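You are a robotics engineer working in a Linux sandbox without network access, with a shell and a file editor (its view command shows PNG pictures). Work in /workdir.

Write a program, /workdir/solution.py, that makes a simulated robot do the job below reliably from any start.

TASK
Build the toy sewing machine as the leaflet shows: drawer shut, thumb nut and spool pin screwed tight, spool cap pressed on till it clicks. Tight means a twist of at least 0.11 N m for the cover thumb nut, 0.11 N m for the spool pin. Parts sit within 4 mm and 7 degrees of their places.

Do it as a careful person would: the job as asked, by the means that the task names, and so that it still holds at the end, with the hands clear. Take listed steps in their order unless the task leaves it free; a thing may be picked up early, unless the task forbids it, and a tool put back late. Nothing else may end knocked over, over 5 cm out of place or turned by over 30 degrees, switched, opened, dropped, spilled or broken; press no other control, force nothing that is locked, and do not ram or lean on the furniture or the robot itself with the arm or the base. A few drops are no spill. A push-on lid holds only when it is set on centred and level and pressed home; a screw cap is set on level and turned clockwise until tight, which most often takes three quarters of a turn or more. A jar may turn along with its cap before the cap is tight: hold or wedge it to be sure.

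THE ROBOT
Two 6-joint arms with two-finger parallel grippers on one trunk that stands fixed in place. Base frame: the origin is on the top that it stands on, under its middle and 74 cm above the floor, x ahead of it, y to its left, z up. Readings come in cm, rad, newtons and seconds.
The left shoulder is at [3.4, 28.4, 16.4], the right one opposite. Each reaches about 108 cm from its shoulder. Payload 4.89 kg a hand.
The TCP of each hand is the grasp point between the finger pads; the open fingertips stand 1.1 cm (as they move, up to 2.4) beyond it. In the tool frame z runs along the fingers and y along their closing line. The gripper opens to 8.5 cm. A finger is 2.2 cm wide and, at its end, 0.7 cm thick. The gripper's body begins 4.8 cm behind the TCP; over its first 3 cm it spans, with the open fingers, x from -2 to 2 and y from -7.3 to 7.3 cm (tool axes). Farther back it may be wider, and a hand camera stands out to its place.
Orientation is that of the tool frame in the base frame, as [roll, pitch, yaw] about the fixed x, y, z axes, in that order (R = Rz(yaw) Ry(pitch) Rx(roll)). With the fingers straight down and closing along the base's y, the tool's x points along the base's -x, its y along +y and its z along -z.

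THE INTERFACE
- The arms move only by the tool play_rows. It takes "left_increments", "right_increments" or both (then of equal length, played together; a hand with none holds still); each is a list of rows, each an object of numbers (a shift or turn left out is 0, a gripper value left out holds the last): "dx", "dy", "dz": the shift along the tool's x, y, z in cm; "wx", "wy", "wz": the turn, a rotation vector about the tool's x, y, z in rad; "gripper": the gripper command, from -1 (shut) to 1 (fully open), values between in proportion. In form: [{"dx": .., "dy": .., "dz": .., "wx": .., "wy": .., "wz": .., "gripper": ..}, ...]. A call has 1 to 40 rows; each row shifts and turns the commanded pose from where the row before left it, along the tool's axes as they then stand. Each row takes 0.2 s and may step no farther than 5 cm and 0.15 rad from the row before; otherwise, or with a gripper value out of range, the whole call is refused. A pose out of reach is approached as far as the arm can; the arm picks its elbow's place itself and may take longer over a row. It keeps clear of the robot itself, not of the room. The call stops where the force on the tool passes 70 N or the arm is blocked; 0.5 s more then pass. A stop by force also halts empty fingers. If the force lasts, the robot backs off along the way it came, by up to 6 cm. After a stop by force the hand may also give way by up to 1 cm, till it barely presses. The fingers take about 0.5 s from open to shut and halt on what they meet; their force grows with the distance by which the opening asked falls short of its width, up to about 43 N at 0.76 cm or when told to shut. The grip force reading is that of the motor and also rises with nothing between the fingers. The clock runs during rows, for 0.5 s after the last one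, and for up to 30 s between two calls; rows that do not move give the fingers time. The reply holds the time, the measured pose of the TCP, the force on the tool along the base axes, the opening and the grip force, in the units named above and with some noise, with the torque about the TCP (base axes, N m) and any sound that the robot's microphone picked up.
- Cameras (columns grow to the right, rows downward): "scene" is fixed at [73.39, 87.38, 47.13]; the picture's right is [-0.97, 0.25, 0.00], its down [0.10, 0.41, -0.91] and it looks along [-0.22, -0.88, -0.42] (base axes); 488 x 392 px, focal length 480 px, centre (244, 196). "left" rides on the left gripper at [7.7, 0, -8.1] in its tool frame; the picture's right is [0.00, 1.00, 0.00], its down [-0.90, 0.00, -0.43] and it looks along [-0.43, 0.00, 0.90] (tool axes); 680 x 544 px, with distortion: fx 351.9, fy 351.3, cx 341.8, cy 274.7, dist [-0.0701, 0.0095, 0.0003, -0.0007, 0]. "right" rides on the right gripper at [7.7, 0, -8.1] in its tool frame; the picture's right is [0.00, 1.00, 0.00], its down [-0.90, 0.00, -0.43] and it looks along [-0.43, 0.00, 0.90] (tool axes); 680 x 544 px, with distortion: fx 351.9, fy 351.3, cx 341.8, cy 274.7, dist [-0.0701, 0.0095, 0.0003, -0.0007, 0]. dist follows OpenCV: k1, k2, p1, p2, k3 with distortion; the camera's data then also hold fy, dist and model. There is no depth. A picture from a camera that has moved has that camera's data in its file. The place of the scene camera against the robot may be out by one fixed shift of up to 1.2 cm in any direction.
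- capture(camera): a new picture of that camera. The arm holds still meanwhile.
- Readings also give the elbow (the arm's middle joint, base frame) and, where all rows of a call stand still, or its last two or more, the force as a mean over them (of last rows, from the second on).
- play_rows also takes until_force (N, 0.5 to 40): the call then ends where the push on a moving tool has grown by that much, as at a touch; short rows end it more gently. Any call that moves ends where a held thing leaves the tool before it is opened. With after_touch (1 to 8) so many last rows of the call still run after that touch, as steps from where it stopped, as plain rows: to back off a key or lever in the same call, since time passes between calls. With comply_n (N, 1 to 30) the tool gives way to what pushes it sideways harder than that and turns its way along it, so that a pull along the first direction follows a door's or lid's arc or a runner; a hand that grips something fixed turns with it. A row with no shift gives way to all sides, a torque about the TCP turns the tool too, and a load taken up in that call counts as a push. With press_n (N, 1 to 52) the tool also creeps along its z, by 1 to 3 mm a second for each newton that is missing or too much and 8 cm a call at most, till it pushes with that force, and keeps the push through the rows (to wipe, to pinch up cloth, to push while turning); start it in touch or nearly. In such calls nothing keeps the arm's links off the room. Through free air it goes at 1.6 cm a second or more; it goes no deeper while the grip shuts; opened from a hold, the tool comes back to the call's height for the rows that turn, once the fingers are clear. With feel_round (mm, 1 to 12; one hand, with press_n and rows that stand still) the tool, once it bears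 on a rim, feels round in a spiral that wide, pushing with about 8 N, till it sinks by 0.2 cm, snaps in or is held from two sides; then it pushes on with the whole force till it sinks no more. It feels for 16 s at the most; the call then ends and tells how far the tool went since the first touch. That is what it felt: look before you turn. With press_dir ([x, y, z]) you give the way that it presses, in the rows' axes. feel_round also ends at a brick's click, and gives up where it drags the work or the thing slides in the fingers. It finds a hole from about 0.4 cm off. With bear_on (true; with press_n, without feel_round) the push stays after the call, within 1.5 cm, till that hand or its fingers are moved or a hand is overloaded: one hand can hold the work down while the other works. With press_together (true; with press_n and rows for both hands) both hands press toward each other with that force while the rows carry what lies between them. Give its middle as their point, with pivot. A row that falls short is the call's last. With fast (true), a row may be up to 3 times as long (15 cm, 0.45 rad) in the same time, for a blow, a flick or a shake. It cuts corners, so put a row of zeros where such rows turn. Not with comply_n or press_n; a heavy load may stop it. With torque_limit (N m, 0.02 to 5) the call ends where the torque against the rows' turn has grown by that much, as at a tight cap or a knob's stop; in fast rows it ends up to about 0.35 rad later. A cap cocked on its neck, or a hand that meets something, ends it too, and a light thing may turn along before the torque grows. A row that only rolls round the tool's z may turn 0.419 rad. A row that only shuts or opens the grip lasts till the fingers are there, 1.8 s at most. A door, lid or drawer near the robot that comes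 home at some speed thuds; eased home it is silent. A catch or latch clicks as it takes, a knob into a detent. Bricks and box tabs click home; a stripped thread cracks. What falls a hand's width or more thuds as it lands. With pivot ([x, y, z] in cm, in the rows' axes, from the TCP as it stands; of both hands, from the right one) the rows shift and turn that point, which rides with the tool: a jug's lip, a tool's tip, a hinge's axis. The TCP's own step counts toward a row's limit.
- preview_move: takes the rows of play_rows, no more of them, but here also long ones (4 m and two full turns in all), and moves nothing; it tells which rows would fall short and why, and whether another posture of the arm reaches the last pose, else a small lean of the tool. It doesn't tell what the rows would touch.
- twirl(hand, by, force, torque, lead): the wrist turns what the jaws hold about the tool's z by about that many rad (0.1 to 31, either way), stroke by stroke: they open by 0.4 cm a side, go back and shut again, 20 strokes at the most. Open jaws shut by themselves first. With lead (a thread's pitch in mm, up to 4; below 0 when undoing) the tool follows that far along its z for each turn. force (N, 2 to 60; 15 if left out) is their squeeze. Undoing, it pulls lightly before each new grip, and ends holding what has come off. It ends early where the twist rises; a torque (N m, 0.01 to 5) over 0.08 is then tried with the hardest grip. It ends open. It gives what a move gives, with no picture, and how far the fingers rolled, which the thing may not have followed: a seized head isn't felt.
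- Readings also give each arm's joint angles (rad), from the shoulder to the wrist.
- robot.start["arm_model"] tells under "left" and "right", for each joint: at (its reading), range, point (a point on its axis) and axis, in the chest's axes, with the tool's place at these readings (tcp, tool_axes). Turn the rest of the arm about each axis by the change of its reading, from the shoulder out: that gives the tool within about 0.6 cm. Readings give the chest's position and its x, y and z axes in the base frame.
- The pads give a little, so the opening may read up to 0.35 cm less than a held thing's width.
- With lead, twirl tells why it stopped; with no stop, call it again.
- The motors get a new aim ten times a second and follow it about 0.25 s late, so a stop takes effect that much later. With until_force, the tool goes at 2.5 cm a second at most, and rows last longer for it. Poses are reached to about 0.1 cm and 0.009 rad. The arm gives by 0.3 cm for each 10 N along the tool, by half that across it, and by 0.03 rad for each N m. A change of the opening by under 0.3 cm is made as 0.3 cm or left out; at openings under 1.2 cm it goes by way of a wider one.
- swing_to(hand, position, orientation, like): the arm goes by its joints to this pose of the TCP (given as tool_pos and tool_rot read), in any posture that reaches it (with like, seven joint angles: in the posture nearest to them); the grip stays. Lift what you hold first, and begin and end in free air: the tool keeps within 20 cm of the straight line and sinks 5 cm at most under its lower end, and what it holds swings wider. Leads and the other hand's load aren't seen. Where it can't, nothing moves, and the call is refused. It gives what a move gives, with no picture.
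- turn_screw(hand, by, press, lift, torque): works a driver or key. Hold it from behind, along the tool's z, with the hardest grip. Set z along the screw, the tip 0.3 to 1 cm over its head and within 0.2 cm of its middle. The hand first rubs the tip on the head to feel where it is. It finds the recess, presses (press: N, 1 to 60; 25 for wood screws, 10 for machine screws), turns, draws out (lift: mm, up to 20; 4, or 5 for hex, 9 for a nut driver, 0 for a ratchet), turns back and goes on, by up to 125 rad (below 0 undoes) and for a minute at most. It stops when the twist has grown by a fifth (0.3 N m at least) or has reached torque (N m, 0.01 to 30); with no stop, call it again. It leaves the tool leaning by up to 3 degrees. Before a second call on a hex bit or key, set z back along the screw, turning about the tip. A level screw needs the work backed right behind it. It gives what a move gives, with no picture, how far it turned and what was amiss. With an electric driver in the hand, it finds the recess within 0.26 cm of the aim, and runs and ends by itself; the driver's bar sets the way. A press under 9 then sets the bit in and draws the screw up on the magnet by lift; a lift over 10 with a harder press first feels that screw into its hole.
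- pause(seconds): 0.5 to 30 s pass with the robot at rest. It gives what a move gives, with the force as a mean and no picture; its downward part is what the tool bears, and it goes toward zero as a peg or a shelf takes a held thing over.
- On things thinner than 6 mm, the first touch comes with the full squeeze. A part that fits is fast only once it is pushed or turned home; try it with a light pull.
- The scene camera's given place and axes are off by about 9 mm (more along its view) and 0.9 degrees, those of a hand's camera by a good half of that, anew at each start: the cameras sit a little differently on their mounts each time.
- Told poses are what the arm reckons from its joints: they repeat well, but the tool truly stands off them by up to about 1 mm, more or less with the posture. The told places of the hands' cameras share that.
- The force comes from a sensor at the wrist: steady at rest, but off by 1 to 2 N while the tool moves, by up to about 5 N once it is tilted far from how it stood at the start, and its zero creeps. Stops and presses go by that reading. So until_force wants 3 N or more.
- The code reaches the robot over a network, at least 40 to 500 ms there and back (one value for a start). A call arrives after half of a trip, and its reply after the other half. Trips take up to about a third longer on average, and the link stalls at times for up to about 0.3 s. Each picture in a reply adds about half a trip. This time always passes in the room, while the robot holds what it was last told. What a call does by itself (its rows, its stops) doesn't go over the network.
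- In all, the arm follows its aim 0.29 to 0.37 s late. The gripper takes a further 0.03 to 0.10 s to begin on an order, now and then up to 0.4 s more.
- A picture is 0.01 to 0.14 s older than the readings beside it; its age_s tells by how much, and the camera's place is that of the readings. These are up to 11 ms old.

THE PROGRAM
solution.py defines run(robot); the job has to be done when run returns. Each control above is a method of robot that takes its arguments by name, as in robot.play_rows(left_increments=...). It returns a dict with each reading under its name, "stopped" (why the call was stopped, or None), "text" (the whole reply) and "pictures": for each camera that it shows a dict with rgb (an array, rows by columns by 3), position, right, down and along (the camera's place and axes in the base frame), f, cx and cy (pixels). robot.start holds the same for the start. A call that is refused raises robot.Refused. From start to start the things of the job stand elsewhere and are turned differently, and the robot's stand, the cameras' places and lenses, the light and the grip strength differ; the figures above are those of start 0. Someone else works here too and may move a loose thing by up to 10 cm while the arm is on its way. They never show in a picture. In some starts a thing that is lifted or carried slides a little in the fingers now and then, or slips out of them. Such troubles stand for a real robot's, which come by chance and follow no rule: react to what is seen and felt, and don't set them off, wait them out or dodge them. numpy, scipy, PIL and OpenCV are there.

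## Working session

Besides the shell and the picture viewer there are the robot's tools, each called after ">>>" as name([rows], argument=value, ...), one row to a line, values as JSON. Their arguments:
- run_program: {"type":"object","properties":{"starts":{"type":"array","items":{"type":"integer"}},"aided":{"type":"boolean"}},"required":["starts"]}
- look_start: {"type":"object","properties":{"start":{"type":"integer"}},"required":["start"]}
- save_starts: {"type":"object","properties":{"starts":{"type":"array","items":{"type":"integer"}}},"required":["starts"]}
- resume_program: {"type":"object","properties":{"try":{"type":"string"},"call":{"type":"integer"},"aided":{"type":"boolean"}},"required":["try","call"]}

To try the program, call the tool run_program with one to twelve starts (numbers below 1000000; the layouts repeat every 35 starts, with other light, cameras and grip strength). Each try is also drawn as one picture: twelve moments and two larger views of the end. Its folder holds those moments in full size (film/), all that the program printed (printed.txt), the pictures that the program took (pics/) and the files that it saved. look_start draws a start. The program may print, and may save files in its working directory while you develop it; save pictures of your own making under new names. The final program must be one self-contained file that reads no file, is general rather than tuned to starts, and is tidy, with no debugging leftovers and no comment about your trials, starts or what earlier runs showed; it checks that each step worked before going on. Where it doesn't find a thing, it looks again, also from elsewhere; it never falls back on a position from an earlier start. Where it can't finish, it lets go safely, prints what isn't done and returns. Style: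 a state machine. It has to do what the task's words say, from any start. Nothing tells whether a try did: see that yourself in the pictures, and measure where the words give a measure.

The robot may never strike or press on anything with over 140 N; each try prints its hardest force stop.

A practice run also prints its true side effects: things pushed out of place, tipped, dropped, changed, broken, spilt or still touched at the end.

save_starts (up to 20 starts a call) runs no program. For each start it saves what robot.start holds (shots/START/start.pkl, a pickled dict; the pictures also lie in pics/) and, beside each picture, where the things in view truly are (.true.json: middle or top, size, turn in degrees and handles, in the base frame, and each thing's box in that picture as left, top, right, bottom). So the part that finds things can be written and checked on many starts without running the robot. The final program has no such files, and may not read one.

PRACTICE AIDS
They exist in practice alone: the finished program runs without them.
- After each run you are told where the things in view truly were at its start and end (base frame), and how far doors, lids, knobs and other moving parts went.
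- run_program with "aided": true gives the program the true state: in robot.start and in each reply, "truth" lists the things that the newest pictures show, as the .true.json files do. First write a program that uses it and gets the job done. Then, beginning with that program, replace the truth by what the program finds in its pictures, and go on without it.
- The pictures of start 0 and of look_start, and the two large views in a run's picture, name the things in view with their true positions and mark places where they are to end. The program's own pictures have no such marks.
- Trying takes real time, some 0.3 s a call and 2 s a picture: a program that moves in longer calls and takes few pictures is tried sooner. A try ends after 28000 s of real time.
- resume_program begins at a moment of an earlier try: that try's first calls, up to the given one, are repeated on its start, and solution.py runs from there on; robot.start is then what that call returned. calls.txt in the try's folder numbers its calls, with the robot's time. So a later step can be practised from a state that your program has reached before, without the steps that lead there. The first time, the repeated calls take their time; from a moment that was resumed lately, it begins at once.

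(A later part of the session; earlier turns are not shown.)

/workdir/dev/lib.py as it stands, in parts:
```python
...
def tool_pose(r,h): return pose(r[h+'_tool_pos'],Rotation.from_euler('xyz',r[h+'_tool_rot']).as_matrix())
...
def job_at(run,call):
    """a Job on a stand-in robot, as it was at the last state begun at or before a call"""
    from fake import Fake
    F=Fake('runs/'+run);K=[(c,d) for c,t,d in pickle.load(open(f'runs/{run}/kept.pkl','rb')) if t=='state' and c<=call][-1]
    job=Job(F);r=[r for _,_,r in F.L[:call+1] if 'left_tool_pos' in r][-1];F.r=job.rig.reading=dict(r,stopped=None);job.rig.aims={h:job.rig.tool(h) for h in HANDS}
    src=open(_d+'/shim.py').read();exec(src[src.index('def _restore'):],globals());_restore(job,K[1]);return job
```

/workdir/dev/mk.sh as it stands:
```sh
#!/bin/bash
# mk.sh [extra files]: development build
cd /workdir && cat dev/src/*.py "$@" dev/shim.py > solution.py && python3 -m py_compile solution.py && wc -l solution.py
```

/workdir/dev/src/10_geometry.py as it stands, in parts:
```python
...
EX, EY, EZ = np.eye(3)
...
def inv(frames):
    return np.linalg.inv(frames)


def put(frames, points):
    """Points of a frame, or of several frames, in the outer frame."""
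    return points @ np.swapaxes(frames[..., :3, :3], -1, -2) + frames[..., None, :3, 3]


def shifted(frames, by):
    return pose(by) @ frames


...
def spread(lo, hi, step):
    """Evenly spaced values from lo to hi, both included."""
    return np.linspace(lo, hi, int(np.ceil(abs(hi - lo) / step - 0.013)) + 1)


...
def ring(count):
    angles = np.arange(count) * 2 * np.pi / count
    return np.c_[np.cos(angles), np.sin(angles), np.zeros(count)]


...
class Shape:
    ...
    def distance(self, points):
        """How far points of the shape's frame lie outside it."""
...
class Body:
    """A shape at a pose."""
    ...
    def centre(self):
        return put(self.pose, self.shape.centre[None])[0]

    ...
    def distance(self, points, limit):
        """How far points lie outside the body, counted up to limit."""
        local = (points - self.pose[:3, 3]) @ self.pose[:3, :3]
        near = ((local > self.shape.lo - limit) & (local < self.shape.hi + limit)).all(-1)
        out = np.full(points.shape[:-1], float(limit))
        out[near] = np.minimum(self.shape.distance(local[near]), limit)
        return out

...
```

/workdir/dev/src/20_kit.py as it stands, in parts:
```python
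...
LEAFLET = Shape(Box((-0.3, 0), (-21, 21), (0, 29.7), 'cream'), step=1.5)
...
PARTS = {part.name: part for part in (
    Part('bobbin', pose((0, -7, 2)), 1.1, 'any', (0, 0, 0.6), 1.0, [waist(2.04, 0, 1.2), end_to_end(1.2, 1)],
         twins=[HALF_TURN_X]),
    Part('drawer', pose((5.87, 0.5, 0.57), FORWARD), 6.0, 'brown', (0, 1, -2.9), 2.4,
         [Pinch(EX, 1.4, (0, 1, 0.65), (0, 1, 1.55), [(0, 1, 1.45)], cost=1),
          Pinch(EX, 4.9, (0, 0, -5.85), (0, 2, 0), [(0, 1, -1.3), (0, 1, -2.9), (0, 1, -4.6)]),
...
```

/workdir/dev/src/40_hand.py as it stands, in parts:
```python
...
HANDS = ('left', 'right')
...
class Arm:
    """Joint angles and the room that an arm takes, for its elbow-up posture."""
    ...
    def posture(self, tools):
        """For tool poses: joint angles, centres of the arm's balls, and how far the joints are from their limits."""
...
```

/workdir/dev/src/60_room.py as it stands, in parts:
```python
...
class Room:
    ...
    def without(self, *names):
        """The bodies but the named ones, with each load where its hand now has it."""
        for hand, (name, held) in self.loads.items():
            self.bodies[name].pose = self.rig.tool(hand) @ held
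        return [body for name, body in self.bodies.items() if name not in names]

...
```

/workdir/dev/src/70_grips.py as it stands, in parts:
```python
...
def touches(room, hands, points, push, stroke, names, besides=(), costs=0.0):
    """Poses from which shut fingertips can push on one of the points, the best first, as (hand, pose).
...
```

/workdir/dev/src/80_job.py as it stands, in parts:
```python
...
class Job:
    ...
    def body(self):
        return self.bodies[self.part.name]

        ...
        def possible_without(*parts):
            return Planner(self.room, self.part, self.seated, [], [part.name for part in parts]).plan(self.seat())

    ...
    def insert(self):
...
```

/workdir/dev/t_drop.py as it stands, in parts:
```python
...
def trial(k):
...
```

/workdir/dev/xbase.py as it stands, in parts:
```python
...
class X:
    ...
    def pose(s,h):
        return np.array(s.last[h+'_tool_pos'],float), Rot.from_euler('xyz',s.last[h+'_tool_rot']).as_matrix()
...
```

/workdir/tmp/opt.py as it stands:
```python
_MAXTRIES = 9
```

```bash
cd /workdir && cat > tmp/t43.py <<'E'
import sys,os;sys.path.insert(0,'dev');os.environ['KEEP']='1'
ks=eval(sys.argv[1]);sys.argv=sys.argv[:1]+['0']
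from t_drop import *
for k in ks:
    room,p,done,seat=trial(k);b=room.bodies[p.name]
    print({n:put(inv(room.bodies['base'].pose),x.centre[None])[0].round(1) for n,x in room.bodies.items() if n in PARTS and n not in done})
    skin, ways, stroke = b.skin, ring(12), 5
    points = skin[::4] + spread(0, stroke, 1)[:, None, None, None] * ways[:, None]
    free = np.min([body.distance(points, 9) for body in room.without(p.name, 'mat')], 0)
    worth = np.where(free.min((0, 2)) > min(free[0].min(), 0.3) - 0.1, np.sqrt(free[-1].clip(0)).mean(1), 0)
    for way,w in zip(ways,worth):
        rear = skin[skin @ way < min(skin @ way) + 0.3].mean(0) + [0 * EZ, 0.25 * EZ, 0.5 * EZ]
        print(way.round(1),round(w,2),rear[0].round(1),len(touches(room, HANDS, rear, way, stroke, [p.name])))
E
python3 tmp/t43.py "[61]"
```

```text
{'spool': array([-0.1, 16.7,  2.3]), 'presser bar': array([-0.5, 14.8,  0.5]), 'cap': array([16.9,  2.6,  0.7])}
[1. 0. 0.] 0.0 [39.7 16.6  1.3] 0
[0.9 0.5 0. ] 0.0 [39.7 16.5  1.3] 0
[0.5 0.9 0. ] 0.0 [40.1 16.3  1.3] 7
[0. 1. 0.] 0.0 [49.6 12.5  1.7] 0
[-0.5  0.9  0. ] 0.0 [50.  12.6  1.7] 0
[-0.9  0.5  0. ] 0.0 [50.1 12.8  1.7] 0
[-1.  0.  0.] 1.88 [50.2 13.1  1.7] 0
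[-0.9 -0.5  0. ] 0.0 [50.2 13.3  1.8] 0
[-0.5 -0.9  0. ] 0.0 [49.9 13.6  1.7] 0
[-0. -1.  0.] 0.0 [40.  16.7  1.3] 1
[ 0.5 -0.9  0. ] 0.0 [39.7 16.7  1.3] 0
[ 0.9 -0.5  0. ] 1.24 [39.7 16.7  1.3] 0
```

```bash
cd /workdir && python3 -c "
from dev.ed import *
sub(80,'if self.aside or not (near and possible_without(*near)):','if self.aside or not near or not (self.tries % 2 or possible_without(*near)):')
" ; sleep 420; wc -l tmp/drop2.txt; grep -v "^ok" tmp/drop2.txt; grep -c "SHOVE\|ASIDE" tmp/drop2.txt
```

```text
240 tmp/drop2.txt
NONE 207 L2 cap at [7.3 2.5 0.9] [53.  8.] up [-1.  0.  0.]:
NONE 252 L20 needle bar at [ 0.7 12.6  0.5] [46. 18.] up [-1.  0.  0.]:
LONG 257 L18 drawer at [  6.2 -14.    3.7] [52. -9.] up [0. 0. 1.]: r4.3 r4.7 l5.6 l3.7
LONG 337 L7 drawer at [  8.4 -12.9   1. ] [54. -8.] up [ 0. -1.  0.]: l9.0 l7.7 l5.7 l1.1
NONE 367 L17 cap at [3.1 3.4 4.3] [49.  8.] up [-1.  0.  0.]:
0
```

```bash
cd /workdir && cat dev/src/30_vision.py dev/src/45_colour.py
```

```text
# ------------------------------------------------------------ fitting by edges

# How far a fit may shift a thing along the room's axes and turn it about them.
FREE = (1, 1, 1, 0.4, 0.4, 0.4)
LEVEL = (1, 1, 0.01, 1e-4, 1e-4, 0.1)
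LOOSE = (0.2, 0.2, 0.1, 0.03, 0.03, 0.03)
GUIDED = (0.05, 0.05, 0.05, 0.005, 0.005, 0.005)


class View:
    """A hand camera's picture, with the hands that may be in the way."""

    def __init__(self, picture, mount, grey, screens):
        self.rgb, self.mount, self.grey, self.screens = picture['rgb'], mount, grey, screens
        axes = Rotation.from_matrix(np.array([picture[k] for k in ('right', 'down', 'along')]).T).as_matrix()
        self.told = pose(picture['position'], axes)
        self.trim = np.zeros(6)
        self.focal = np.array([picture['f'], picture.get('fy', picture['f'])])
        self.middle = np.array([picture['cx'], picture['cy']])
        self.lens = picture.get('dist', np.zeros(5))
        smooth = cv2.GaussianBlur(self.rgb.astype(np.float32), (0, 0), 0.7)
        gx, gy = (cv2.Sobel(smooth, -1, a, 1 - a, scale=1 / 8) for a in (1, 0))
        tensor = np.dstack([dot(gx, gx), dot(gx, gy), dot(gy, gy)])
        self.tensor = tensor / np.float32(1.5 + 4 * np.median(tensor[..., 0] + tensor[..., 2]))
        self.colours = None

    @property
    def pose(self):
        """The told pose, set right for the camera's mount and for this posture."""
        return nudged(self.told @ pose(self.mount[:3], rot(self.mount[3:])), self.trim)

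    def project(self, points):
        """Pixels of points, and which of them lie in the picture."""
        camera = self.pose
        local = (points - camera[:3, 3]) @ camera[:3, :3]
        depth = np.maximum(local[..., 2], 1e-3)
        x, y = local[..., 0] / depth, local[..., 1] / depth
        k1, k2, p1, p2, k3 = self.lens
        rr = np.minimum(x * x + y * y, 2.5)
        gain = 1 + rr * (k1 + rr * (k2 + rr * k3)) + 2 * (p1 * y + p2 * x)
        pixels = np.stack([x * gain + p2 * rr, y * gain + p1 * rr], -1) * self.focal + self.middle
        height, width = self.rgb.shape[:2]
        u, v = pixels[..., 0], pixels[..., 1]
        return pixels, (depth > 2) & (rr < 2.5) & (u > 3) & (v > 3) & (u < width - 4) & (v < height - 4)

    def sees(self, points, others=()):
        """Which points are in the picture and not behind a hand or one of the others."""
        seen = self.project(points)[1]
        eye = self.pose[:3, 3]
        if not seen.any():
            return seen
        centre = points[seen].mean(0)
        reach, way = norm(points[seen] - centre).max(), unit(eye - centre)
        for body, grown in [(b, -0.06) for b in others] + [(b, 0.04) for b in self.screens]:
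            rel = body.centre - centre
            if norm(rel - way * max(rel @ way, 0)) < reach + body.shape.reach:
                seen[seen] = ~body.hides(points[seen], eye, grown)
        return seen


def sample(image, pixels):
    """Values of an image of up to four channels between its pixels."""
    flat = pixels.reshape(-1, 2).astype(np.float32)
    padded = np.pad(flat, ((0, -len(flat) % 256 + 256), (0, 0))).reshape(-1, 256, 2)
    values = cv2.remap(image, padded, None, cv2.INTER_LINEAR, borderMode=cv2.BORDER_REPLICATE)
    return values.reshape(-1, *image.shape[2:])[:len(flat)].reshape(*pixels.shape[:-1], *image.shape[2:])


@dataclass
class Matches:
    """Model edge points and the picture's nearest edges."""
    guess: np.ndarray     # which pose the point belongs to
    sample: np.ndarray    # which of the model's samples it is
    point: np.ndarray
    slope: np.ndarray     # pixels across the edge for each cm that the point moves
    offset: np.ndarray    # pixels to the edge found
    clear: np.ndarray     # how distinct that edge is, 0 to 1
    profile: np.ndarray   # the same for each pixel of the line searched

    def support(self, blur=0.9):
        return self.clear * np.exp(-0.5 * (self.offset / blur) ** 2)

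    def rows(self, origin):
        return np.hstack([self.slope, np.cross(self.point - origin, self.slope)])


def match_edges(view, shape, poses, radius, others=(), most=None):
    camera = view.pose
    eyes = np.einsum('hji,hj->hi', poses[:, :3, :3], camera[:3, 3] - poses[:, :3, 3])
    guess, which, point, tangent = shape.outline(eyes, most)
    point = np.einsum('nij,nj->ni', poses[guess, :3, :3], point) + poses[guess, :3, 3]
    tangent = np.einsum('nij,nj->ni', poses[guess, :3, :3], tangent)
    across = np.cross(tangent, unit(point - camera[:3, 3]))
    keep = (norm(across) > 0.25) & view.sees(point, others)
    guess, which, point, tangent, across = (a[keep] for a in (guess, which, point, tangent, unit(across)))
    pixel, ahead, aside = view.project(np.array([point, point + 0.01 * tangent, point + 0.01 * across]))[0]
    along = unit(ahead - pixel)
    normal = along[:, ::-1] * [1, -1]
    steps = np.arange(-radius - 1, radius + 2)
    tensor = sample(view.tensor, pixel[:, None] + normal[:, None] * steps[:, None])
    nx, ny = normal.T.astype(np.float32)[..., None]
    power = tensor[..., 0] * nx * nx + 2 * tensor[..., 1] * nx * ny + tensor[..., 2] * ny * ny
    power = np.maximum(power, 1e-6)
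    clear = (power / (1 + power + 6 * (tensor[..., 0] + tensor[..., 2] - power)))[:, 1:-1]
    clear *= (power[:, 1:-1] >= power[:, :-2]) & (power[:, 1:-1] > power[:, 2:])
    best = np.argmax(clear * power[:, 1:-1] ** 0.1 * np.exp(-(steps[1:-1] / radius) ** 2), 1)
    n = np.arange(len(best))
    a, b, c = (np.log(power[n, best + i]) for i in range(3))
    offset = steps[best + 1] + np.clip(0.5 * (c - a) / np.maximum(2 * b - a - c, 1e-6), -0.5, 0.5)
    slope = across * dot(aside - pixel, normal)[:, None] / 0.01
    return Matches(guess, which, point, slope, offset, clear[n, best], clear)


def weights(matches, radius):
    return matches.clear ** 2 / (1 + (matches.offset / (0.35 * radius)) ** 2)


def hunt(shape, poses, views, others=(), reach=0.5):
    """Move guesses that may be out by some reach to where most of their edges meet one."""
    dice, out = np.random.default_rng(0), poses @ pose(shape.centre)
    nearest = min(norm(view.pose[:3, 3] - out[0, :3, 3]) for view in views)
    radius = int(np.clip(2.4 * reach * views[0].focal[0] / nearest, 6, 30))
    found = [match_edges(view, shape, poses, radius, others, 400 // len(views)) for view in views]
    guess, profile = (np.concatenate([getattr(f, key) for f in found]) for key in ('guess', 'profile'))
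    rows = np.vstack([f.rows(out[f.guess, :3, 3]) for f in found]).astype(np.float32)
    give = reach * np.repeat([1, 1 / max(shape.reach, 2.5)], 3)
    best = np.zeros((len(poses), 8, 6))
    for size in (1, 0.6, 0.35, 0.2, 0.1):
        bell = 0.5 * (np.arange(-8, 9)[None] / (0.8 + 0.15 * size * radius)) ** 2
        soft = np.exp(ndimage.grey_dilation(np.log(np.pad(profile, ((0, 1), (3, 3))) + 1e-3), structure=-bell))
        for g in range(len(poses)):
            own = np.nonzero(guess == g)[0]
            tried = np.vstack([best[g], np.repeat(best[g], 30, 0) + dice.normal(0, size, (240, 6)) * give])
            at = np.clip(np.float32(tried) @ rows[own].T + (radius + 3.5), 0, 2 * radius + 6).astype(int)
            best[g] = tried[np.argsort(-soft[own, at].sum(1), kind='stable')[:8]]
    return nudged(out, best[:, 0]) @ pose(-shape.centre)


def refine(shape, poses, views, others=(), radii=(6, 4, 3, 2, 2), give=FREE):
    """Fit several guesses at a shape's pose, each by itself.

    Gives the poses, the share of their edges that the pictures bear out, and
    how many edge points were in view.
    """
    poses = poses @ pose(shape.centre)
    back, count = pose(-shape.centre), len(poses)
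    for radius in radii:
        normal = np.tile(np.diag(np.array(give) ** -2.0) * radius ** 2, (count, 1, 1))
        pull = np.zeros((count, 6))
        for view in views:
            found = match_edges(view, shape, poses @ back, radius, others, 80 if count > 6 else None)
            rows = found.rows(poses[found.guess, :3, 3])
            share = (found.guess == np.arange(count)[:, None]) * weights(found, radius)
            normal += (share @ (rows[:, :, None] * rows[:, None]).reshape(-1, 36)).reshape(-1, 6, 6)
            pull += share @ (rows * found.offset[:, None])
        poses = nudged(poses, np.linalg.solve(normal, pull[..., None])[..., 0])
    return (poses @ back, *edge_support(shape, poses @ back, views, others))


def edge_support(shape, poses, views, others=(), blur=0.9):
    """For each pose, the share of its edges that is borne out, and how many points were in view.

    The direction with the least support weighs most, so that a long straight
    line does not pass for a thing.
    """
    borne, seen = np.zeros((2, len(poses), 3, 3))
    for view in views:
        found = match_edges(view, shape, poses, int(2 * blur + 1), others)
        across = unit(found.slope)
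        square = (across[:, :, None] * across[:, None]).reshape(-1, 9)
        own = found.guess == np.arange(len(poses))[:, None]
        borne += ((own * found.support(blur)) @ square).reshape(-1, 3, 3)
        seen += (own @ square).reshape(-1, 3, 3)
    count = np.trace(seen, axis1=1, axis2=2)
    mean = np.trace(borne, axis1=1, axis2=2) / (count + 5)
    floor = (1 + 0.01 * count)[:, None, None] * np.eye(3)
    least = np.linalg.eigvals(np.linalg.solve(seen + floor, borne + floor * mean[:, None, None])).real.min(1)
    return np.sqrt(mean * np.abs(least)), count


def adjust(groups, views, others=(), radii=(4, 3, 2, 2), mounts=()):
    """Fit bodies and cameras to each other.

    A group is (bodies that move as one, how far they may: shift and turn along
    the first one's axes).  Each view may give a little, as the arm's true posture
    does, and the given camera mounts are set right as well.
    """
    give = [g for _, g in groups] + [[0.04] * 3 + [0.0008] * 3] * len(views)
    give += [[0.4] * 3 + [0.01] * 3] * len(mounts)
    stiffness = np.diag(np.ravel(give) ** -2.0)
    for g, (bodies, _) in enumerate(groups):
        axes, own = np.kron(np.eye(2), bodies[0].pose[:3, :3]), slice(6 * g, 6 * g + 6)
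        stiffness[own, own] = axes @ stiffness[own, own] @ axes.T
    state = [np.zeros(6) for _ in groups] + [v.trim for v in views] + list(mounts)
    everything = [b for bodies, _ in groups for b in bodies] + list(others)
    for radius in radii:
        normal, pull = stiffness.copy(), -stiffness @ np.ravel(state)
        for (g, (bodies, _)), (v, view) in itertools.product(enumerate(groups), enumerate(views)):
            camera = view.pose
            for body in bodies:
                found = match_edges(view, body.shape, body.pose[None], radius,
                                    [b for b in everything if b is not body])
                by_camera = -found.rows(camera[:3, 3])
                blocks = {g: found.rows(bodies[0].centre), len(groups) + v: by_camera}
                for m, mount in enumerate(mounts, len(groups) + len(views)):
                    if mount is view.mount:
                        blocks[m] = (by_camera.reshape(-1, 3) @ camera[:3, :3]).reshape(-1, 6)
                rows = np.hstack(list(blocks.values()))
                slots = np.concatenate([6 * b + np.arange(6) for b in blocks])
                weighted = rows.T * weights(found, radius) / (0.6 * radius) ** 2
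                normal[np.ix_(slots, slots)] += weighted @ rows
                pull[slots] += weighted @ found.offset
        steps = np.linalg.solve(normal, pull).reshape(-1, 6)
        for value, step in zip(state, steps):
            value += step
        for (bodies, _), step in zip(groups, steps):
            pivot = pose(bodies[0].centre)
            for body in bodies:
                body.pose = nudged(pivot, step) @ inv(pivot) @ body.pose
    return np.sqrt(np.diag(np.linalg.inv(normal))).reshape(-1, 6)[:len(groups)]


# -------------------------------------------------------------------- colours

def likeness(tints, paint):
    """How well tints go with a paint, 0 to 1."""
    pale, deep, scatter = (np.float32(v) for v in TINTS[paint])
    way = deep - pale
    miss = tints - pale - np.clip((tints - pale) @ way / (way @ way), 0, 1)[..., None] * way
    return np.exp(-0.5 * dot(miss, miss) / scatter ** 2)


def shades(rgb):
    """Tint and log brightness."""
    logs = np.log(rgb + np.float32(10))
    return np.stack([logs[..., 0] - logs[..., 1], logs[..., 1] - logs[..., 2], logs.mean(-1)], -1)


class Colours:
    """What differs from the mat and the table in a view, at half its size."""

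    def __init__(self, view, mat):
        self.view, self.eye = view, view.pose[:3, 3]
        rgb = cv2.pyrDown(view.rgb).astype(np.float32)
        pixels = 2.0 * grid(*map(np.arange, rgb.shape[:2]))[:, None, ::-1]
        flat = cv2.undistortPoints((pixels - view.middle) / view.focal, np.eye(3), np.array(view.lens, float))
        rays = unit(np.c_[flat[:, 0], np.ones(len(flat))]) @ view.pose[:3, :3].T
        self.ground = self.eye + rays * (self.eye[2] - 0.5) / np.maximum(-rays[:, 2:], 0.02)
        self.size = rgb.shape[:2]
        beyond = (np.abs(put(inv(mat.pose), self.ground)) - MAT.hi)[:, :2].max(1).reshape(self.size)
        self.open = ~self.covered(view.screens, 0.5)
        on_mat, on_table = self.open & (beyond < -1.2), self.open & (beyond > 0.8)
        grey = rgb[on_mat & (rgb.max(2) < 250) & (np.abs(shades(rgb)[..., :2]).max(2) < 0.25)]
        if len(grey) > 5000:
            view.grey[:] = np.median(grey / (grey.mean(1, keepdims=True) + 1), 0)
        rgb /= view.grey
        shade = shades(rgb)
        self.tints = np.ascontiguousarray(shade[..., :2])
        self.like = {paint: likeness(self.tints, paint) for paint in PAINTS}
        self.odd = 1 - np.max([self.like[paint] for paint in ('mat', 'wood', 'pink')], 0)
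        self.plain = on_mat | on_table
        strange = []
        for zone, paint in ((on_mat, 'mat'), (on_table, 'wood')):
            near, wide = (shade - self._usual(rgb, zone * self.like[paint], span) for span in (5.5, 13))
            apart = np.dstack([near / np.float32([0.12, 0.16, 0.2]), np.maximum(wide[..., 2], 0) / 0.08])
            strange.append(1 - self.like[paint] ** 0.3 * np.exp(-0.5 * dot(apart, apart)))
            self.odd[zone] = strange[-1][zone]
        rim = ~self.plain
        self.odd[rim] = (np.minimum(*strange) * (1 - self.like['pink']))[rim]

    def _usual(self, rgb, weight, span):
        """The ground's shade about each pixel, over a span in cm."""
        scale = min(25 / (span * self.view.focal[0] / 2 / self.eye[2]), 1)
        small = cv2.resize(np.dstack([rgb * weight[..., None], weight]) + np.float32(1e-6), None,
                           fx=scale, fy=scale, interpolation=cv2.INTER_AREA)
        small += 0.1 * cv2.blur(small, (25, 25)) + 0.001 * small.mean((0, 1))
        middle = cv2.medianBlur(np.uint8(np.clip(small[..., :3] / small[..., 3:] / 1.2, 0, 255)), 25)
        return shades(cv2.resize(middle * np.float32(1.2), self.size[::-1]))

    def covered(self, bodies, grown):
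        coarse = self.ground.reshape(*self.size, 3)[::2, ::2]
        mask = np.any([body.hides(coarse.reshape(-1, 3), self.eye, grown) for body in bodies], 0)
        return cv2.pyrUp(np.float32(mask).reshape(coarse.shape[:2]), dstsize=self.size[::-1]) > 0.3

    def evidence(self, known):
        """How much each pixel counts: not where a known body explains it."""
        weight = np.where(self.plain, 1, np.maximum(self.odd, 0.3)) * self.open
        for body in known:
            mask = self.covered([body], 0.25)
            own = [self.like[PAINTS[p]][mask] ** 0.2 for p in set(body.shape.paints)]
            weight[mask] *= 0 if body.shape is LEAFLET else (1 - np.max(own, 0)) * self.odd[mask]
        return weight.astype(np.float32)


class Volume:
    """For each paint, how well the views agree that a spot lies in a thing of that paint."""

    STEP = 0.4

    def __init__(self, views, known, paints, lo, hi):
        self.lo = np.array(lo, np.float32)
        axes = [np.arange(a, b, self.STEP) for a, b in zip(lo, hi)]
        self.size = nx, ny, nz = [len(a) for a in axes]
        coarse = grid(*[a[0] + 2 * self.STEP * np.arange(len(a) // 2 + 1) for a in axes[:2]], axes[2])
        totals = np.zeros((len(paints) + 1, nx, ny * nz), np.float32)
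        for view in views:
            colours = view.colours
            weight = colours.evidence(known)
            pixels, inside = view.project(coarse)
            maps = [cv2.pyrUp(np.float32(np.where(inside, p / 2, -1e5)).reshape(nx // 2 + 1, -1, nz))
                    [:nx, :ny].reshape(nx, -1) for p in pixels.T]
            images = [weight * colours.odd * (1 + colours.like.get(p, 1)) / 2 for p in paints] + [weight]
            for total, image in zip(totals, images):
                total += cv2.remap(np.float32(image), *maps, cv2.INTER_LINEAR)
        self.of = {p: (total / (totals[-1] + 0.8)).reshape(self.size) ** 2 for p, total in zip(paints, totals)}
        self.seen = totals[-1].reshape(self.size)[..., 0] > 0.8
        self.plan = grid(*axes[:2], [0]).reshape(nx, ny, 3)

    def patches(self, mask, width):
        """The portions of a mask over the plan that are at least so wide."""
        disc = cv2.getStructuringElement(cv2.MORPH_ELLIPSE, [int(width / self.STEP) | 1] * 2)
        return cv2.morphologyEx(np.uint8(mask), cv2.MORPH_OPEN, disc) > 0

    def at(self, paint, points):
        cells = np.moveaxis(((points - self.lo) / self.STEP + 0.5).astype(int), -1, 0)
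        return self.of[paint].ravel()[np.ravel_multi_index(cells, self.size, mode='clip')]

    def peaks(self, paint, radius, allowed, count):
        """The middles of the most distinct blobs of a paint."""
        inner, outer = (cv2.GaussianBlur(self.of[paint], (0, 0), k * radius / self.STEP) for k in (0.55, 1.9))
        blob = ndimage.uniform_filter1d(inner - 1.1 * outer, 3, axis=2)
        plan, found = blob.max(2) * allowed, []
        while len(found) < count and plan.max() > 0.01:
            i, j = np.unravel_index(plan.argmax(), plan.shape)
            found.append(self.lo + self.STEP * np.array([i, j, blob[i, j].argmax()]))
            cv2.circle(plan, (int(j), int(i)), int((1.2 + radius) / self.STEP), 0, -1)
        return found

    def guesses(self, part, place, mat):
        """Unlike poses in which a part fills the blob at a place: lying flat, leaning, or raised."""
        dice, shape = np.random.default_rng(0), part.shape
        some = np.linspace(0, len(shape.skin) - 1, 100).astype(int)
        skin, normals = shape.skin[some] - part.heart, shape.normals[some]
        probes = np.vstack([skin - 0.1 * normals, skin + 0.7 * normals]).astype(np.float32)

        def fill(frames, raised):
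            points = put(frames.astype(np.float32), probes)
            sunk = (ground(mat, points[:, :100]) - points[:, :100, 2]).max(1) + 0.12
            lift = np.maximum(sunk, 0) if raised else sunk
            frames[:, 2, 3] += lift
            points[..., 2] += lift[:, None]
            values = self.at(part.paint, points)
            return values[:, :100].mean(1) - 0.6 * values[:, 100:].mean(1)

        found = []
        for leaning, raised, count in ((0, False, 10), (1, False, 10), (1, True, 4)):
            axes = rot(dice.uniform(0, 7, (72, 1)) * EZ) @ np.tile(SQUARE_TURNS, (3, 1, 1))
            give = np.r_[[part.girth] * 3, leaning, leaning, 1]
            frames = nudged(pose(place, axes), dice.normal(0, 0.3, (72, 6)) * give)
            score = fill(frames, raised)
            for size in np.geomspace(0.5, 0.03, 70):
                tried = nudged(frames, dice.normal(0, size, (72, 6)) * give)
                new = fill(tried, raised)
                frames[new > score], score = tried[new > score], np.maximum(new, score)
            found.append(part.distinct(frames[np.argsort(-score)] @ pose(-part.heart), count))
        return np.vstack(found)


def ground(mat, points):
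    """The height of the mat or the table under points."""
    local = np.abs((points - mat.pose[:3, 3]) @ mat.pose[:3, :2])
    return MAT.hi[2] * ((local[..., 0] < MAT.hi[0]) & (local[..., 1] < MAT.hi[1]))


def paint_support(shape, poses, views, others=()):
    """For each pose, how well the pictures' colours go with the shape's paints."""
    some = np.linspace(0, len(shape.skin) - 1, 150).astype(int)
    normals = shape.normals[some] @ np.swapaxes(poses[:, :3, :3], 1, 2)
    points = put(poses, shape.skin[some])
    total, count = np.zeros((2, len(poses)))
    for view in views:
        facing = dot(normals, unit(view.pose[:3, 3] - points))
        weight = facing * (facing > 0.35) * view.sees(points.reshape(-1, 3), others).reshape(facing.shape)
        tints = shades(sample(view.rgb, view.project(points)[0]) / view.grey)[..., :2]
        for paint in set(shape.paints[some]):
            own = shape.paints[some] == paint
            total += (likeness(tints[:, own], PAINTS[paint]) ** 0.2 * weight[:, own]).sum(1)
        count += weight.sum(1)
    return total / (count + 1)
```

```bash
cd /workdir && dev/mk.sh tmp/opt.py && time python3 dev/t_plan.py "*range(24)," > tmp/plan_all.txt 2>&1; grep -c NONE tmp/plan_all.txt; grep NONE tmp/plan_all.txt | cut -c1-400; head -1 tmp/plan_all.txt; tail -2 tmp/plan_all.txt | cut -c1-400
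```

```text
2615 solution.py
0
{'bobbin': 1744, 'drawer': 4800, 'plate': 4144, 'pincushion': 916, 'thimble': 1778, 'pillar': 4718, 'knob': 783, 'arm': 3209, 'shaft': 1741, 'cover': 4754, 'nut': 1764, 'pin': 1578, 'needle bar': 1934, 'presser bar': 1907, 'spool': 1700, 'cap': 1744} 9.940425634384155
22 L-2.7>-0.0: | ASIDE cap 1.6 [18s]
23 L0.5: | ASIDE pincushion 1.1 [20s]
real	4m36.037s
user	8m32.060s
sys	0m11.402s
```

>>> run_program(starts=[13,12,1,4], aided=true)

```text
start 13: the program ran to its end; ended at 2268 s after 776 calls; force stops 0; side effects: none; picture: runs/024_start13/film.png
truly, at the start (base frame, cm): toy drawer middle [56.5, -36.0, 2.0], turned -84.0 degrees; toy bobbin middle [47.2, 38.7, 1.2], turned -104.0 degrees; toy needle plate middle [59.5, -20.0, 2.2], turned 90.0 degrees; toy thimble middle [53.1, 25.7, 2.1], turned -65.0 degrees; toy pincushion middle [53.4, 21.0, 2.5], turned 4.0 degrees; toy pillar middle [38.9, 21.8, 4.9], turned -99.0 degrees; tension knob middle [57.4, 31.5, 4.0], turned 90.0 degrees; toy arm middle [38.5, -25.6, 4.6], turned 90.0 degrees; handwheel shaft middle [64.9, -1.8, 2.2], turned -169.0 degrees; top cover middle [45.5, -28.0, 1.7], turned 90.0 degrees; needle bar middle [39.0, 27.4, 6.0], turned 90.0 degrees; presser bar middle [39.0, 32.6, 6.7], turned 90.0 degrees; toy spool middle [67.2, 7.3, 1.5], turned 77.0 degrees; cover thumb nut middle [35.4, 33.7, 1.7], turned 80.0 degrees; spool pin middle [60.0, 15.6, 2.3], turned 53.0 degrees; spool cap middle [57.2, 5.5, 1.7], turned 135.0 degrees
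truly, at the end (base frame, cm): toy drawer middle [48.8, 0.9, 2.6], turned 93.0 degrees; toy needle plate middle [45.4, -6.8, 4.9], turned -87.0 degrees; toy thimble middle [49.3, 1.0, 5.5], turned -84.0 degrees; toy pincushion middle [40.9, 0.5, 5.9], turned 14.0 degrees; toy pillar middle [44.7, 7.2, 8.3], turned 93.0 degrees; tension knob middle [46.8, 7.3, 8.2], turned 90.0 degrees; toy arm middle [45.0, 0.1, 12.9], turned 92.0 degrees; handwheel shaft middle [45.7, 4.4, 13.2], turned 93.0 degrees; top cover middle [44.9, 2.8, 14.7], turned 93.0 degrees; needle bar middle [46.1, -7.9, 11.8], turned 34.0 degrees; presser bar middle [44.6, -5.7, 11.1], turned 56.0 degrees; toy spool middle [43.7, 6.2, 19.8], turned 118.0 degrees; cover thumb nut middle [44.1, -0.3, 16.1], turned -44.0 degrees; spool pin middle [43.7, 6.2, 19.1], turned 113.0 degrees; spool cap middle [43.7, 6.2, 22.8], turned 141.0 degrees; yellow t-shirt middle [33.9, -52.3, 3.2], its own corners (two of the hem, then the upper outer ends) [[33.5, -44.4, 0.1], [34.3, -51.6, 0.1], [24.1, -57.2, 0.1], [41.6, -46.8, 0.1]], the middle of its top edge [31.7, -60.7, 0.5], 20% lying open
plate: it has slid in the fingers, or its seat has moved
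needle bar: it did not come away
The sewing machine is built.
calls 777 cpu 186

start 12: the program ran to its end; ended at 2458 s after 820 calls; force stops 0; side effects: toy leaflet is still touched; picture: runs/024_start12/film.png
truly, at the start (base frame, cm): toy drawer middle [57.1, -39.3, 1.7], turned -44.0 degrees; toy bobbin middle [33.4, 24.5, 1.0], turned 91.0 degrees; toy needle plate middle [59.5, -20.0, 2.2], turned 90.0 degrees; toy thimble middle [66.6, -2.4, 0.9], turned 87.0 degrees; toy pincushion middle [54.7, 15.8, 2.5], turned -26.0 degrees; toy pillar middle [50.2, 29.2, 4.9], turned -57.0 degrees; tension knob middle [57.4, 31.5, 4.0], turned 90.0 degrees; toy arm middle [38.0, -29.5, 4.6], turned 87.0 degrees; handwheel shaft middle [52.0, -24.9, 4.1], turned 90.0 degrees; top cover middle [45.5, -28.0, 1.7], turned 90.0 degrees; needle bar middle [39.0, 27.4, 6.0], turned 90.0 degrees; presser bar middle [39.0, 32.6, 6.7], turned 90.0 degrees; toy spool middle [56.6, -12.6, 3.2], turned -44.0 degrees; cover thumb nut middle [42.8, 34.2, 1.7], turned 167.0 degrees; spool pin middle [63.3, 36.1, 2.2], turned -101.0 degrees; spool cap middle [59.5, 7.1, 1.7], turned 78.0 degrees
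truly, at the end (base frame, cm): toy drawer middle [49.1, 1.3, 2.6], turned 92.0 degrees; toy needle plate middle [45.7, -6.4, 4.9], turned -87.0 degrees; toy thimble middle [49.6, 1.2, 5.5], turned -173.0 degrees; toy pincushion middle [41.3, 0.9, 5.9], turned -104.0 degrees; toy pillar middle [45.1, 7.6, 8.3], turned 92.0 degrees; tension knob middle [47.2, 7.6, 8.2], turned 94.0 degrees; toy arm middle [45.3, 0.4, 12.9], turned 91.0 degrees; handwheel shaft middle [46.0, 4.7, 13.2], turned 91.0 degrees; top cover middle [45.2, 3.1, 14.7], turned 92.0 degrees; needle bar middle [46.2, -7.6, 11.8], turned 64.0 degrees; presser bar middle [44.8, -5.4, 11.1], turned 22.0 degrees; toy spool middle [44.2, 6.5, 19.8], turned -32.0 degrees; cover thumb nut middle [44.3, 0.0, 16.1], turned -9.0 degrees; spool pin middle [44.1, 6.5, 19.1], turned -39.0 degrees; spool cap middle [44.1, 6.5, 22.8], turned 23.0 degrees; yellow t-shirt middle [33.9, -52.3, 3.2], its own corners (two of the hem, then the upper outer ends) [[33.5, -44.4, 0.1], [34.3, -51.6, 0.1], [24.1, -57.2, 0.1], [41.6, -46.8, 0.1]], the middle of its top edge [31.7, -60.7, 0.5], 20% lying open
drawer: it is not where it was
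plate: it has slid in the fingers, or its seat has moved
arm: the right hand fell short: stopped in row 4 (right hand): the held thing left the tool; the commanded pose is now the measured one
nut: it is not where it was
nut: the left hand fell short: stopped in row 20 (left hand): the held thing left the tool; the commanded pose is now the measured one
The sewing machine is built.
calls 821 cpu 200

start 1: the program ran to its end; ended at 2035 s after 684 calls; force stops 0; side effects: none; picture: runs/024_start1/film.png
truly, at the start (base frame, cm): toy drawer middle [55.3, -47.1, 2.0], turned -85.0 degrees; toy bobbin middle [63.2, -2.8, 1.6], turned -59.0 degrees; toy needle plate middle [59.5, -30.0, 2.2], turned 90.0 degrees; toy thimble middle [44.1, 24.9, 2.1], turned 176.0 degrees; toy pincushion middle [60.8, 27.4, 2.5], turned -82.0 degrees; toy pillar middle [38.4, 11.4, 4.9], turned -12.0 degrees; tension knob middle [57.4, 21.5, 4.0], turned 90.0 degrees; toy arm middle [28.6, -42.9, 3.4], turned 147.0 degrees; handwheel shaft middle [52.0, -34.9, 4.1], turned 90.0 degrees; top cover middle [45.5, -38.0, 1.7], turned 90.0 degrees; needle bar middle [39.0, 17.4, 6.0], turned 90.0 degrees; presser bar middle [39.0, 22.6, 6.7], turned 90.0 degrees; toy spool middle [55.3, 9.8, 3.2], turned -127.0 degrees; cover thumb nut middle [50.4, 26.7, 1.7], turned 82.0 degrees; spool pin middle [58.4, 1.0, 2.2], turned -157.0 degrees; spool cap middle [56.8, -20.5, 1.7], turned 110.0 degrees
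truly, at the end (base frame, cm): toy drawer middle [48.0, -8.7, 2.6], turned 93.0 degrees; toy needle plate middle [44.7, -16.4, 4.9], turned 93.0 degrees; toy thimble middle [48.5, -8.7, 5.5], turned 157.0 degrees; toy pincushion middle [40.2, -9.1, 5.9], turned 177.0 degrees; toy pillar middle [44.0, -2.4, 8.3], turned 92.0 degrees; tension knob middle [46.1, -2.4, 8.2], turned 92.0 degrees; toy arm middle [44.2, -9.5, 12.9], turned 92.0 degrees; handwheel shaft middle [44.9, -5.3, 13.2], turned 92.0 degrees; top cover middle [44.1, -6.9, 14.7], turned 92.0 degrees; needle bar middle [45.2, -17.6, 11.8], turned 22.0 degrees; presser bar middle [43.7, -15.4, 11.1], turned 64.0 degrees; toy spool middle [43.0, -3.4, 19.8], turned -146.0 degrees; cover thumb nut middle [43.2, -10.0, 16.1], turned 71.0 degrees; spool pin middle [43.0, -3.5, 19.1], turned -50.0 degrees; spool cap middle [43.0, -3.5, 22.8], turned 158.0 degrees; toy machine leaflet middle [22.3, -10.8, 13.3], turned 93.0 degrees
arm: it sticks short of its seat
The sewing machine is built.
calls 685 cpu 156

start 4: the program ran to its end; ended at 843 s after 241 calls; force stops 0; side effects: none; picture: runs/024_start4/film.png
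truly, at the start (base frame, cm): toy drawer middle [61.4, -32.7, 2.0], turned 106.0 degrees; toy bobbin middle [37.6, 22.0, 1.6], turned -88.0 degrees; toy needle plate middle [59.5, -15.0, 2.2], turned 90.0 degrees; toy thimble middle [47.1, 20.4, 2.1], turned 103.0 degrees; toy pincushion middle [35.7, 13.0, 2.5], turned -66.0 degrees; toy pillar middle [53.0, 21.1, 4.9], turned -151.0 degrees; tension knob middle [57.4, 36.5, 4.0], turned 90.0 degrees; toy arm middle [32.2, -26.8, 3.2], turned -63.0 degrees; handwheel shaft middle [52.0, -19.9, 4.1], turned 90.0 degrees; top cover middle [44.1, -21.1, 1.7], turned 96.0 degrees; needle bar middle [39.0, 32.4, 6.0], turned 90.0 degrees; presser bar middle [39.0, 37.6, 6.7], turned 90.0 degrees; toy spool middle [67.0, 34.4, 1.5], turned -92.0 degrees; cover thumb nut middle [34.8, 4.4, 1.7], turned 45.0 degrees; spool pin middle [65.0, 19.5, 1.2], turned 26.0 degrees; spool cap middle [60.1, 9.6, 1.7], turned -141.0 degrees
truly, at the end (base frame, cm): toy drawer middle [61.4, -32.7, 2.0], turned 106.0 degrees; toy bobbin middle [45.6, -2.1, 3.6], turned 163.0 degrees; toy needle plate middle [59.5, -15.0, 2.2], turned 90.0 degrees; toy thimble middle [47.1, 20.4, 2.1], turned 103.0 degrees; toy pincushion middle [35.7, 13.0, 2.5], turned -67.0 degrees; toy pillar middle [53.0, 21.1, 4.9], turned -151.0 degrees; tension knob middle [57.5, 36.5, 4.0], turned 90.0 degrees; toy arm middle [32.3, -26.8, 3.2], turned -63.0 degrees; handwheel shaft middle [52.0, -19.9, 4.1], turned 90.0 degrees; top cover middle [44.1, -21.1, 1.7], turned 96.0 degrees; needle bar middle [39.0, 32.4, 6.0], turned 90.0 degrees; presser bar middle [39.0, 37.6, 6.7], turned 90.0 degrees; toy spool middle [67.0, 34.4, 1.5], turned -92.0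 degrees; cover thumb nut middle [34.8, 4.4, 1.7], turned 45.0 degrees; spool pin middle [65.0, 19.5, 1.2], turned 26.0 degrees; spool cap middle [58.0, -4.9, 1.7], turned -132.0 degrees
drawer: no clear way for the right hand
drawer: no clear way for the right hand
drawer: no clear way for the right hand
drawer: no clear way for the right hand
drawer: no clear way for the right hand
drawer: no clear way for the right hand
drawer: no clear way for the right hand
drawer: no clear way for the right hand
drawer: no clear way for the right hand
dev stop
calls 242 cpu 232
```

View /workdir/runs/024_start12/film.png

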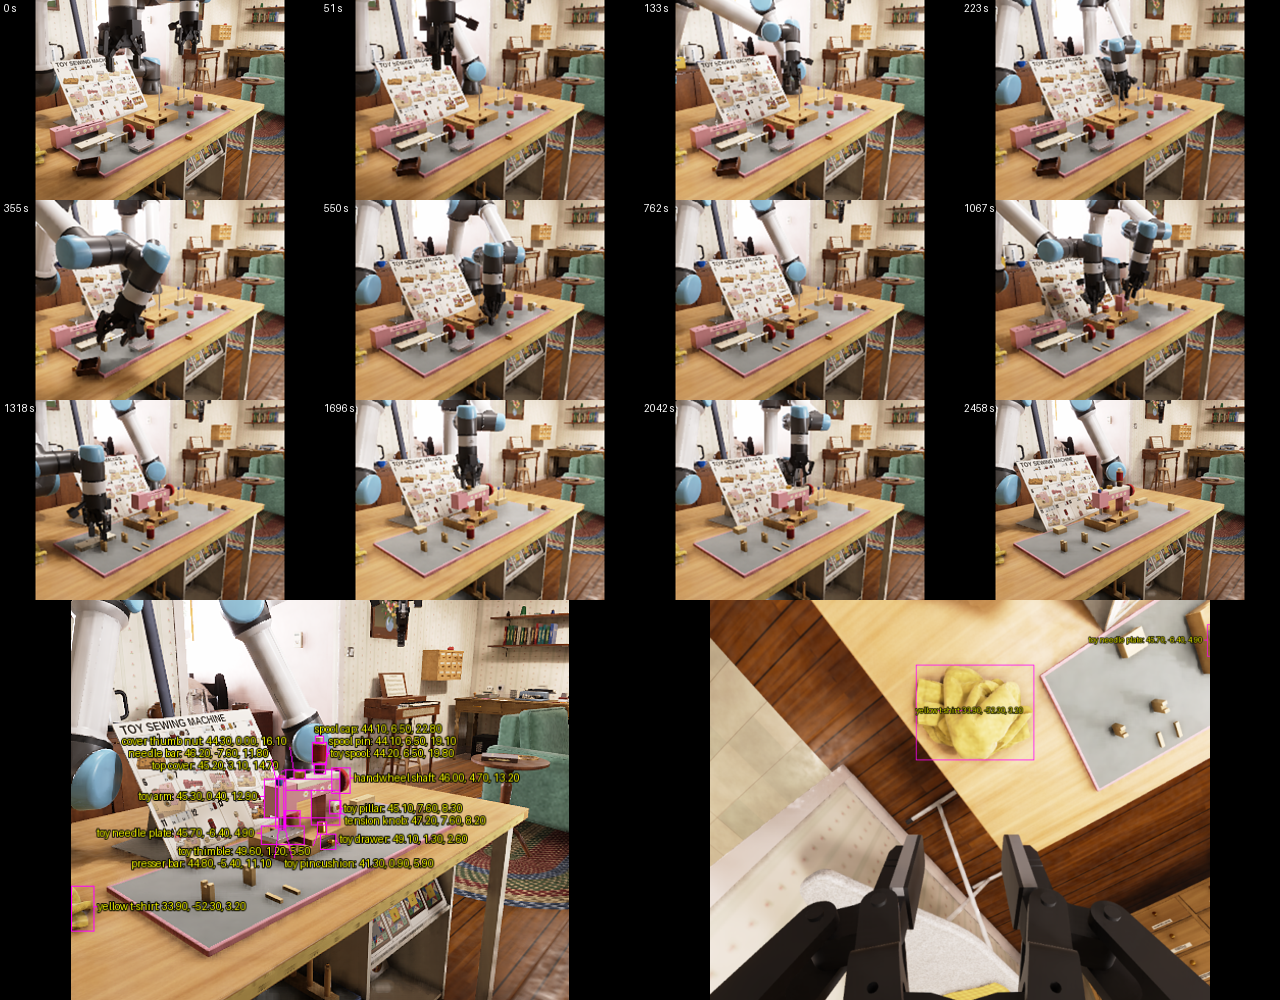

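```bash
cd /workdir; tail -22 runs/024_start12/notes.txt | cut -c1-260; echo; grep -n "leaflet" runs/024_start12/notes.txt | cut -c1-200; echo; grep -n "drawer" runs/024_start4/notes.txt | head -5; grep -A14 -m1 "drawer locate" runs/024_start4/notes.txt | cut -c1-250
```

```text
[791 195s] felt [0.004 0.053 0.008] [-1.25  1.95  3.73]
[791 195s] == cap click
[792 195s]   >> play_rows {'press_n': 25, 'press_dir': [-0.01593734465944399, -0.0036841470061261894, 0.9998662051024826]} heard: snap F [-2.8, 1.6, 25.7] gap 1.750
[792 195s] pressed [-0.545  0.095  0.002] [-2.89  2.21 20.7 ]
[792 195s] == cap release
[794 195s] == cap check
[799 196s] machine 0.719 [0.021 0.008 0.002]
[799 196s] check [0.6   0.616 0.594] -0.160 0.046 0.001
[799 196s] == cap next_part
[799 196s] ==  review
[799 196s] == drawer check
[803 197s] machine 0.527 [ 0.019 -0.049  0.001]
[803 197s] check [0.264 0.377 0.373] 0.036 0.116 0.033
[803 197s] == drawer next_part
[803 197s] ==  review
[803 197s] == knob check
[807 198s] machine 0.614 [ 0.02   0.055 -0.003]
[807 198s] check [0.305 0.438 0.432] 0.050 0.049 0.080
[807 198s] == knob next_part
[811 199s] leaflet 0.372 2 [ 0.036  0.112 -0.002] [23.317 -1.364 13.287]
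[814 199s] pushed leaflet left [-0.435 -0.016 -0.9  ] [24.353 20.859  9.089] [-0.004 -4.08   0.   ] [-1.53  1.87  1.94]
[819 200s] leaflet 0.315 2 [-0.69  -0.362  0.063] [23.398 -5.276 13.288]

6:[49 46s] == bobbin centre_leaflet
7:[53 47s] leaflet 0.390 2 [-0.732  1.582  0.009] [23.804 -5.316 13.282]
8:[56 48s] pushed leaflet right [-0.434 -0.    -0.901] [ 24.767 -25.71   19.486] [ 0.004  3.801 -0.   ] [0.05 0.65 1.64]
9:[61 48s] leaflet 0.293 2 [ 0.138 -1.313 -0.005] [23.186 -0.091 13.287]
594:[811 199s] leaflet 0.372 2 [ 0.036  0.112 -0.002] [23.317 -1.364 13.287]
595:[814 199s] pushed leaflet left [-0.435 -0.016 -0.9  ] [24.353 20.859  9.089] [-0.004 -4.08   0.   ] [-1.53  1.87  1.94]
596:[819 200s] leaflet 0.315 2 [-0.69  -0.362  0.063] [23.398 -5.276 13.288]

115:[120 76s] == drawer locate
121:[126 77s] == drawer choose_grip
123:[126 79s] == drawer pick
125:[128 80s] == drawer recover
126:[130 80s] == drawer locate
[120 76s] == drawer locate
[126 77s] located 0.410 0.092 0.017 [ 63.378 -32.051   0.972] tilt 90.066
[126 77s] neighbour plate 2 0.716
[126 77s] neighbour shaft 2 0.440
[126 77s] neighbour cover 1 0.670
[126 77s] neighbour cap 1 0.579
[126 77s] == drawer choose_grip
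[126 79s] plan right True 2.234 0.555 4.900 6.900 [ 0.961  0.277 -0.001  0.003 -0.013 -1.   ] [ 1.     0.007 -0.    -0.     0.    -1.   ]
[126 79s] == drawer pick
[128 80s] TROUBLE no clear way for the right hand
[128 80s] == drawer recover
[130 80s] == drawer locate
[130 81s] look: no way right
[130 83s] look: no way right
[130 84s] look: no way right
```

```bash
cd /workdir && cat > tmp/t44.py <<'E'
import sys;sys.path.insert(0,'dev')
from t_plan import *
job=job_at('024_start12',820);L=job.rig.robot.L;room=job.room
lf=job.bodies['leaflet'];print(lf.centre,np.arctan2(-lf.pose[0,1],lf.pose[1,1]))
for c in list(range(0,3))+list(range(805,821)):
    n,k,r=L[c]
    if 'left_tool_pos' not in r: continue
    out=[]
    for h in HANDS:
        T=tool_pose(r,h);j,cs,_=job.rig.arms[h].posture(T[None])
        b=Body(LEAFLET,shifted(lf.pose,(0,-5.3-lf.centre[1],0)))
        d=b.distance(cs[0],30)-Arm.RADII
        out+=[h,T[:3,3].round(),j[0,:2].round(2),d.min().round(1),d.argmin()]
    print(c,n,*out,[ (t.get('middle'),t.get('turn')) for t in r.get('truth',[]) if 'leaflet' in str(t.get('name'))])
E
python3 tmp/t44.py; ls runs/024_start12/film
```

```text
[23.317 -1.364 13.287] 0.15569901746801976
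0 start left [55. 11. 31.] [0.32 0.17] 11.8 4 right [ 61. -27.  29.] [0.02 0.15] 6.8 3 []
1 play_rows left [33. 55. 46.] [-0.92 -0.47] 9.2 5 right [ 61. -27.  29.] [0.02 0.15] 6.8 3 []
2 play_rows left [33. 55. 46.] [-0.91 -0.47] 9.2 5 right [ 33. -55.  46.] [-0.91 -0.47] 0.6 3 []
806 play_rows left [54.  8. 10.] [0.2  0.37] 9.1 4 right [ 33. -55.  46.] [-0.92 -0.47] 0.6 3 []
808 play_rows left [29.  2. 29.] [ 0.51 -0.33] 16.0 0 right [ 33. -55.  46.] [-0.92 -0.47] 0.6 3 []
810 play_rows left [27. 29. 30.] [-0.48 -0.61] 7.5 0 right [ 33. -55.  46.] [-0.92 -0.47] 0.6 3 []
812 play_rows left [27. 29. 30.] [-0.48 -0.61] 7.5 0 right [ 33. -55.  46.] [-0.92 -0.47] 0.6 3 []
813 play_rows left [24. 22.  9.] [ 0.2  -0.21] 10.7 36 right [ 33. -55.  46.] [-0.92 -0.47] 0.6 3 []
814 play_rows left [24. 17.  9.] [ 0.35 -0.11] 9.3 36 right [ 33. -55.  46.] [-0.92 -0.47] 0.6 3 []
815 play_rows left [24. 19.  9.] [ 0.28 -0.16] 9.7 36 right [ 33. -55.  46.] [-0.92 -0.47] 0.6 3 []
816 play_rows left [29. -2. 29.] [ 0.6  -0.24] 16.3 36 right [ 33. -55.  46.] [-0.92 -0.47] 0.6 3 []
818 play_rows left [27. 25. 30.] [-0.34 -0.6 ] 7.4 0 right [ 33. -55.  46.] [-0.92 -0.47] 0.6 3 []
820 play_rows left [33. 55. 46.] [-0.91 -0.47] 9.2 5 right [ 33. -55.  46.] [-0.92 -0.47] 0.6 3 []
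00_0s.png
01_51s.png
02_133s.png
03_223s.png
04_355s.png
05_550s.png
06_762s.png
07_1067s.png
08_1318s.png
09_1696s.png
10_2042s.png
11_2458s.png
```

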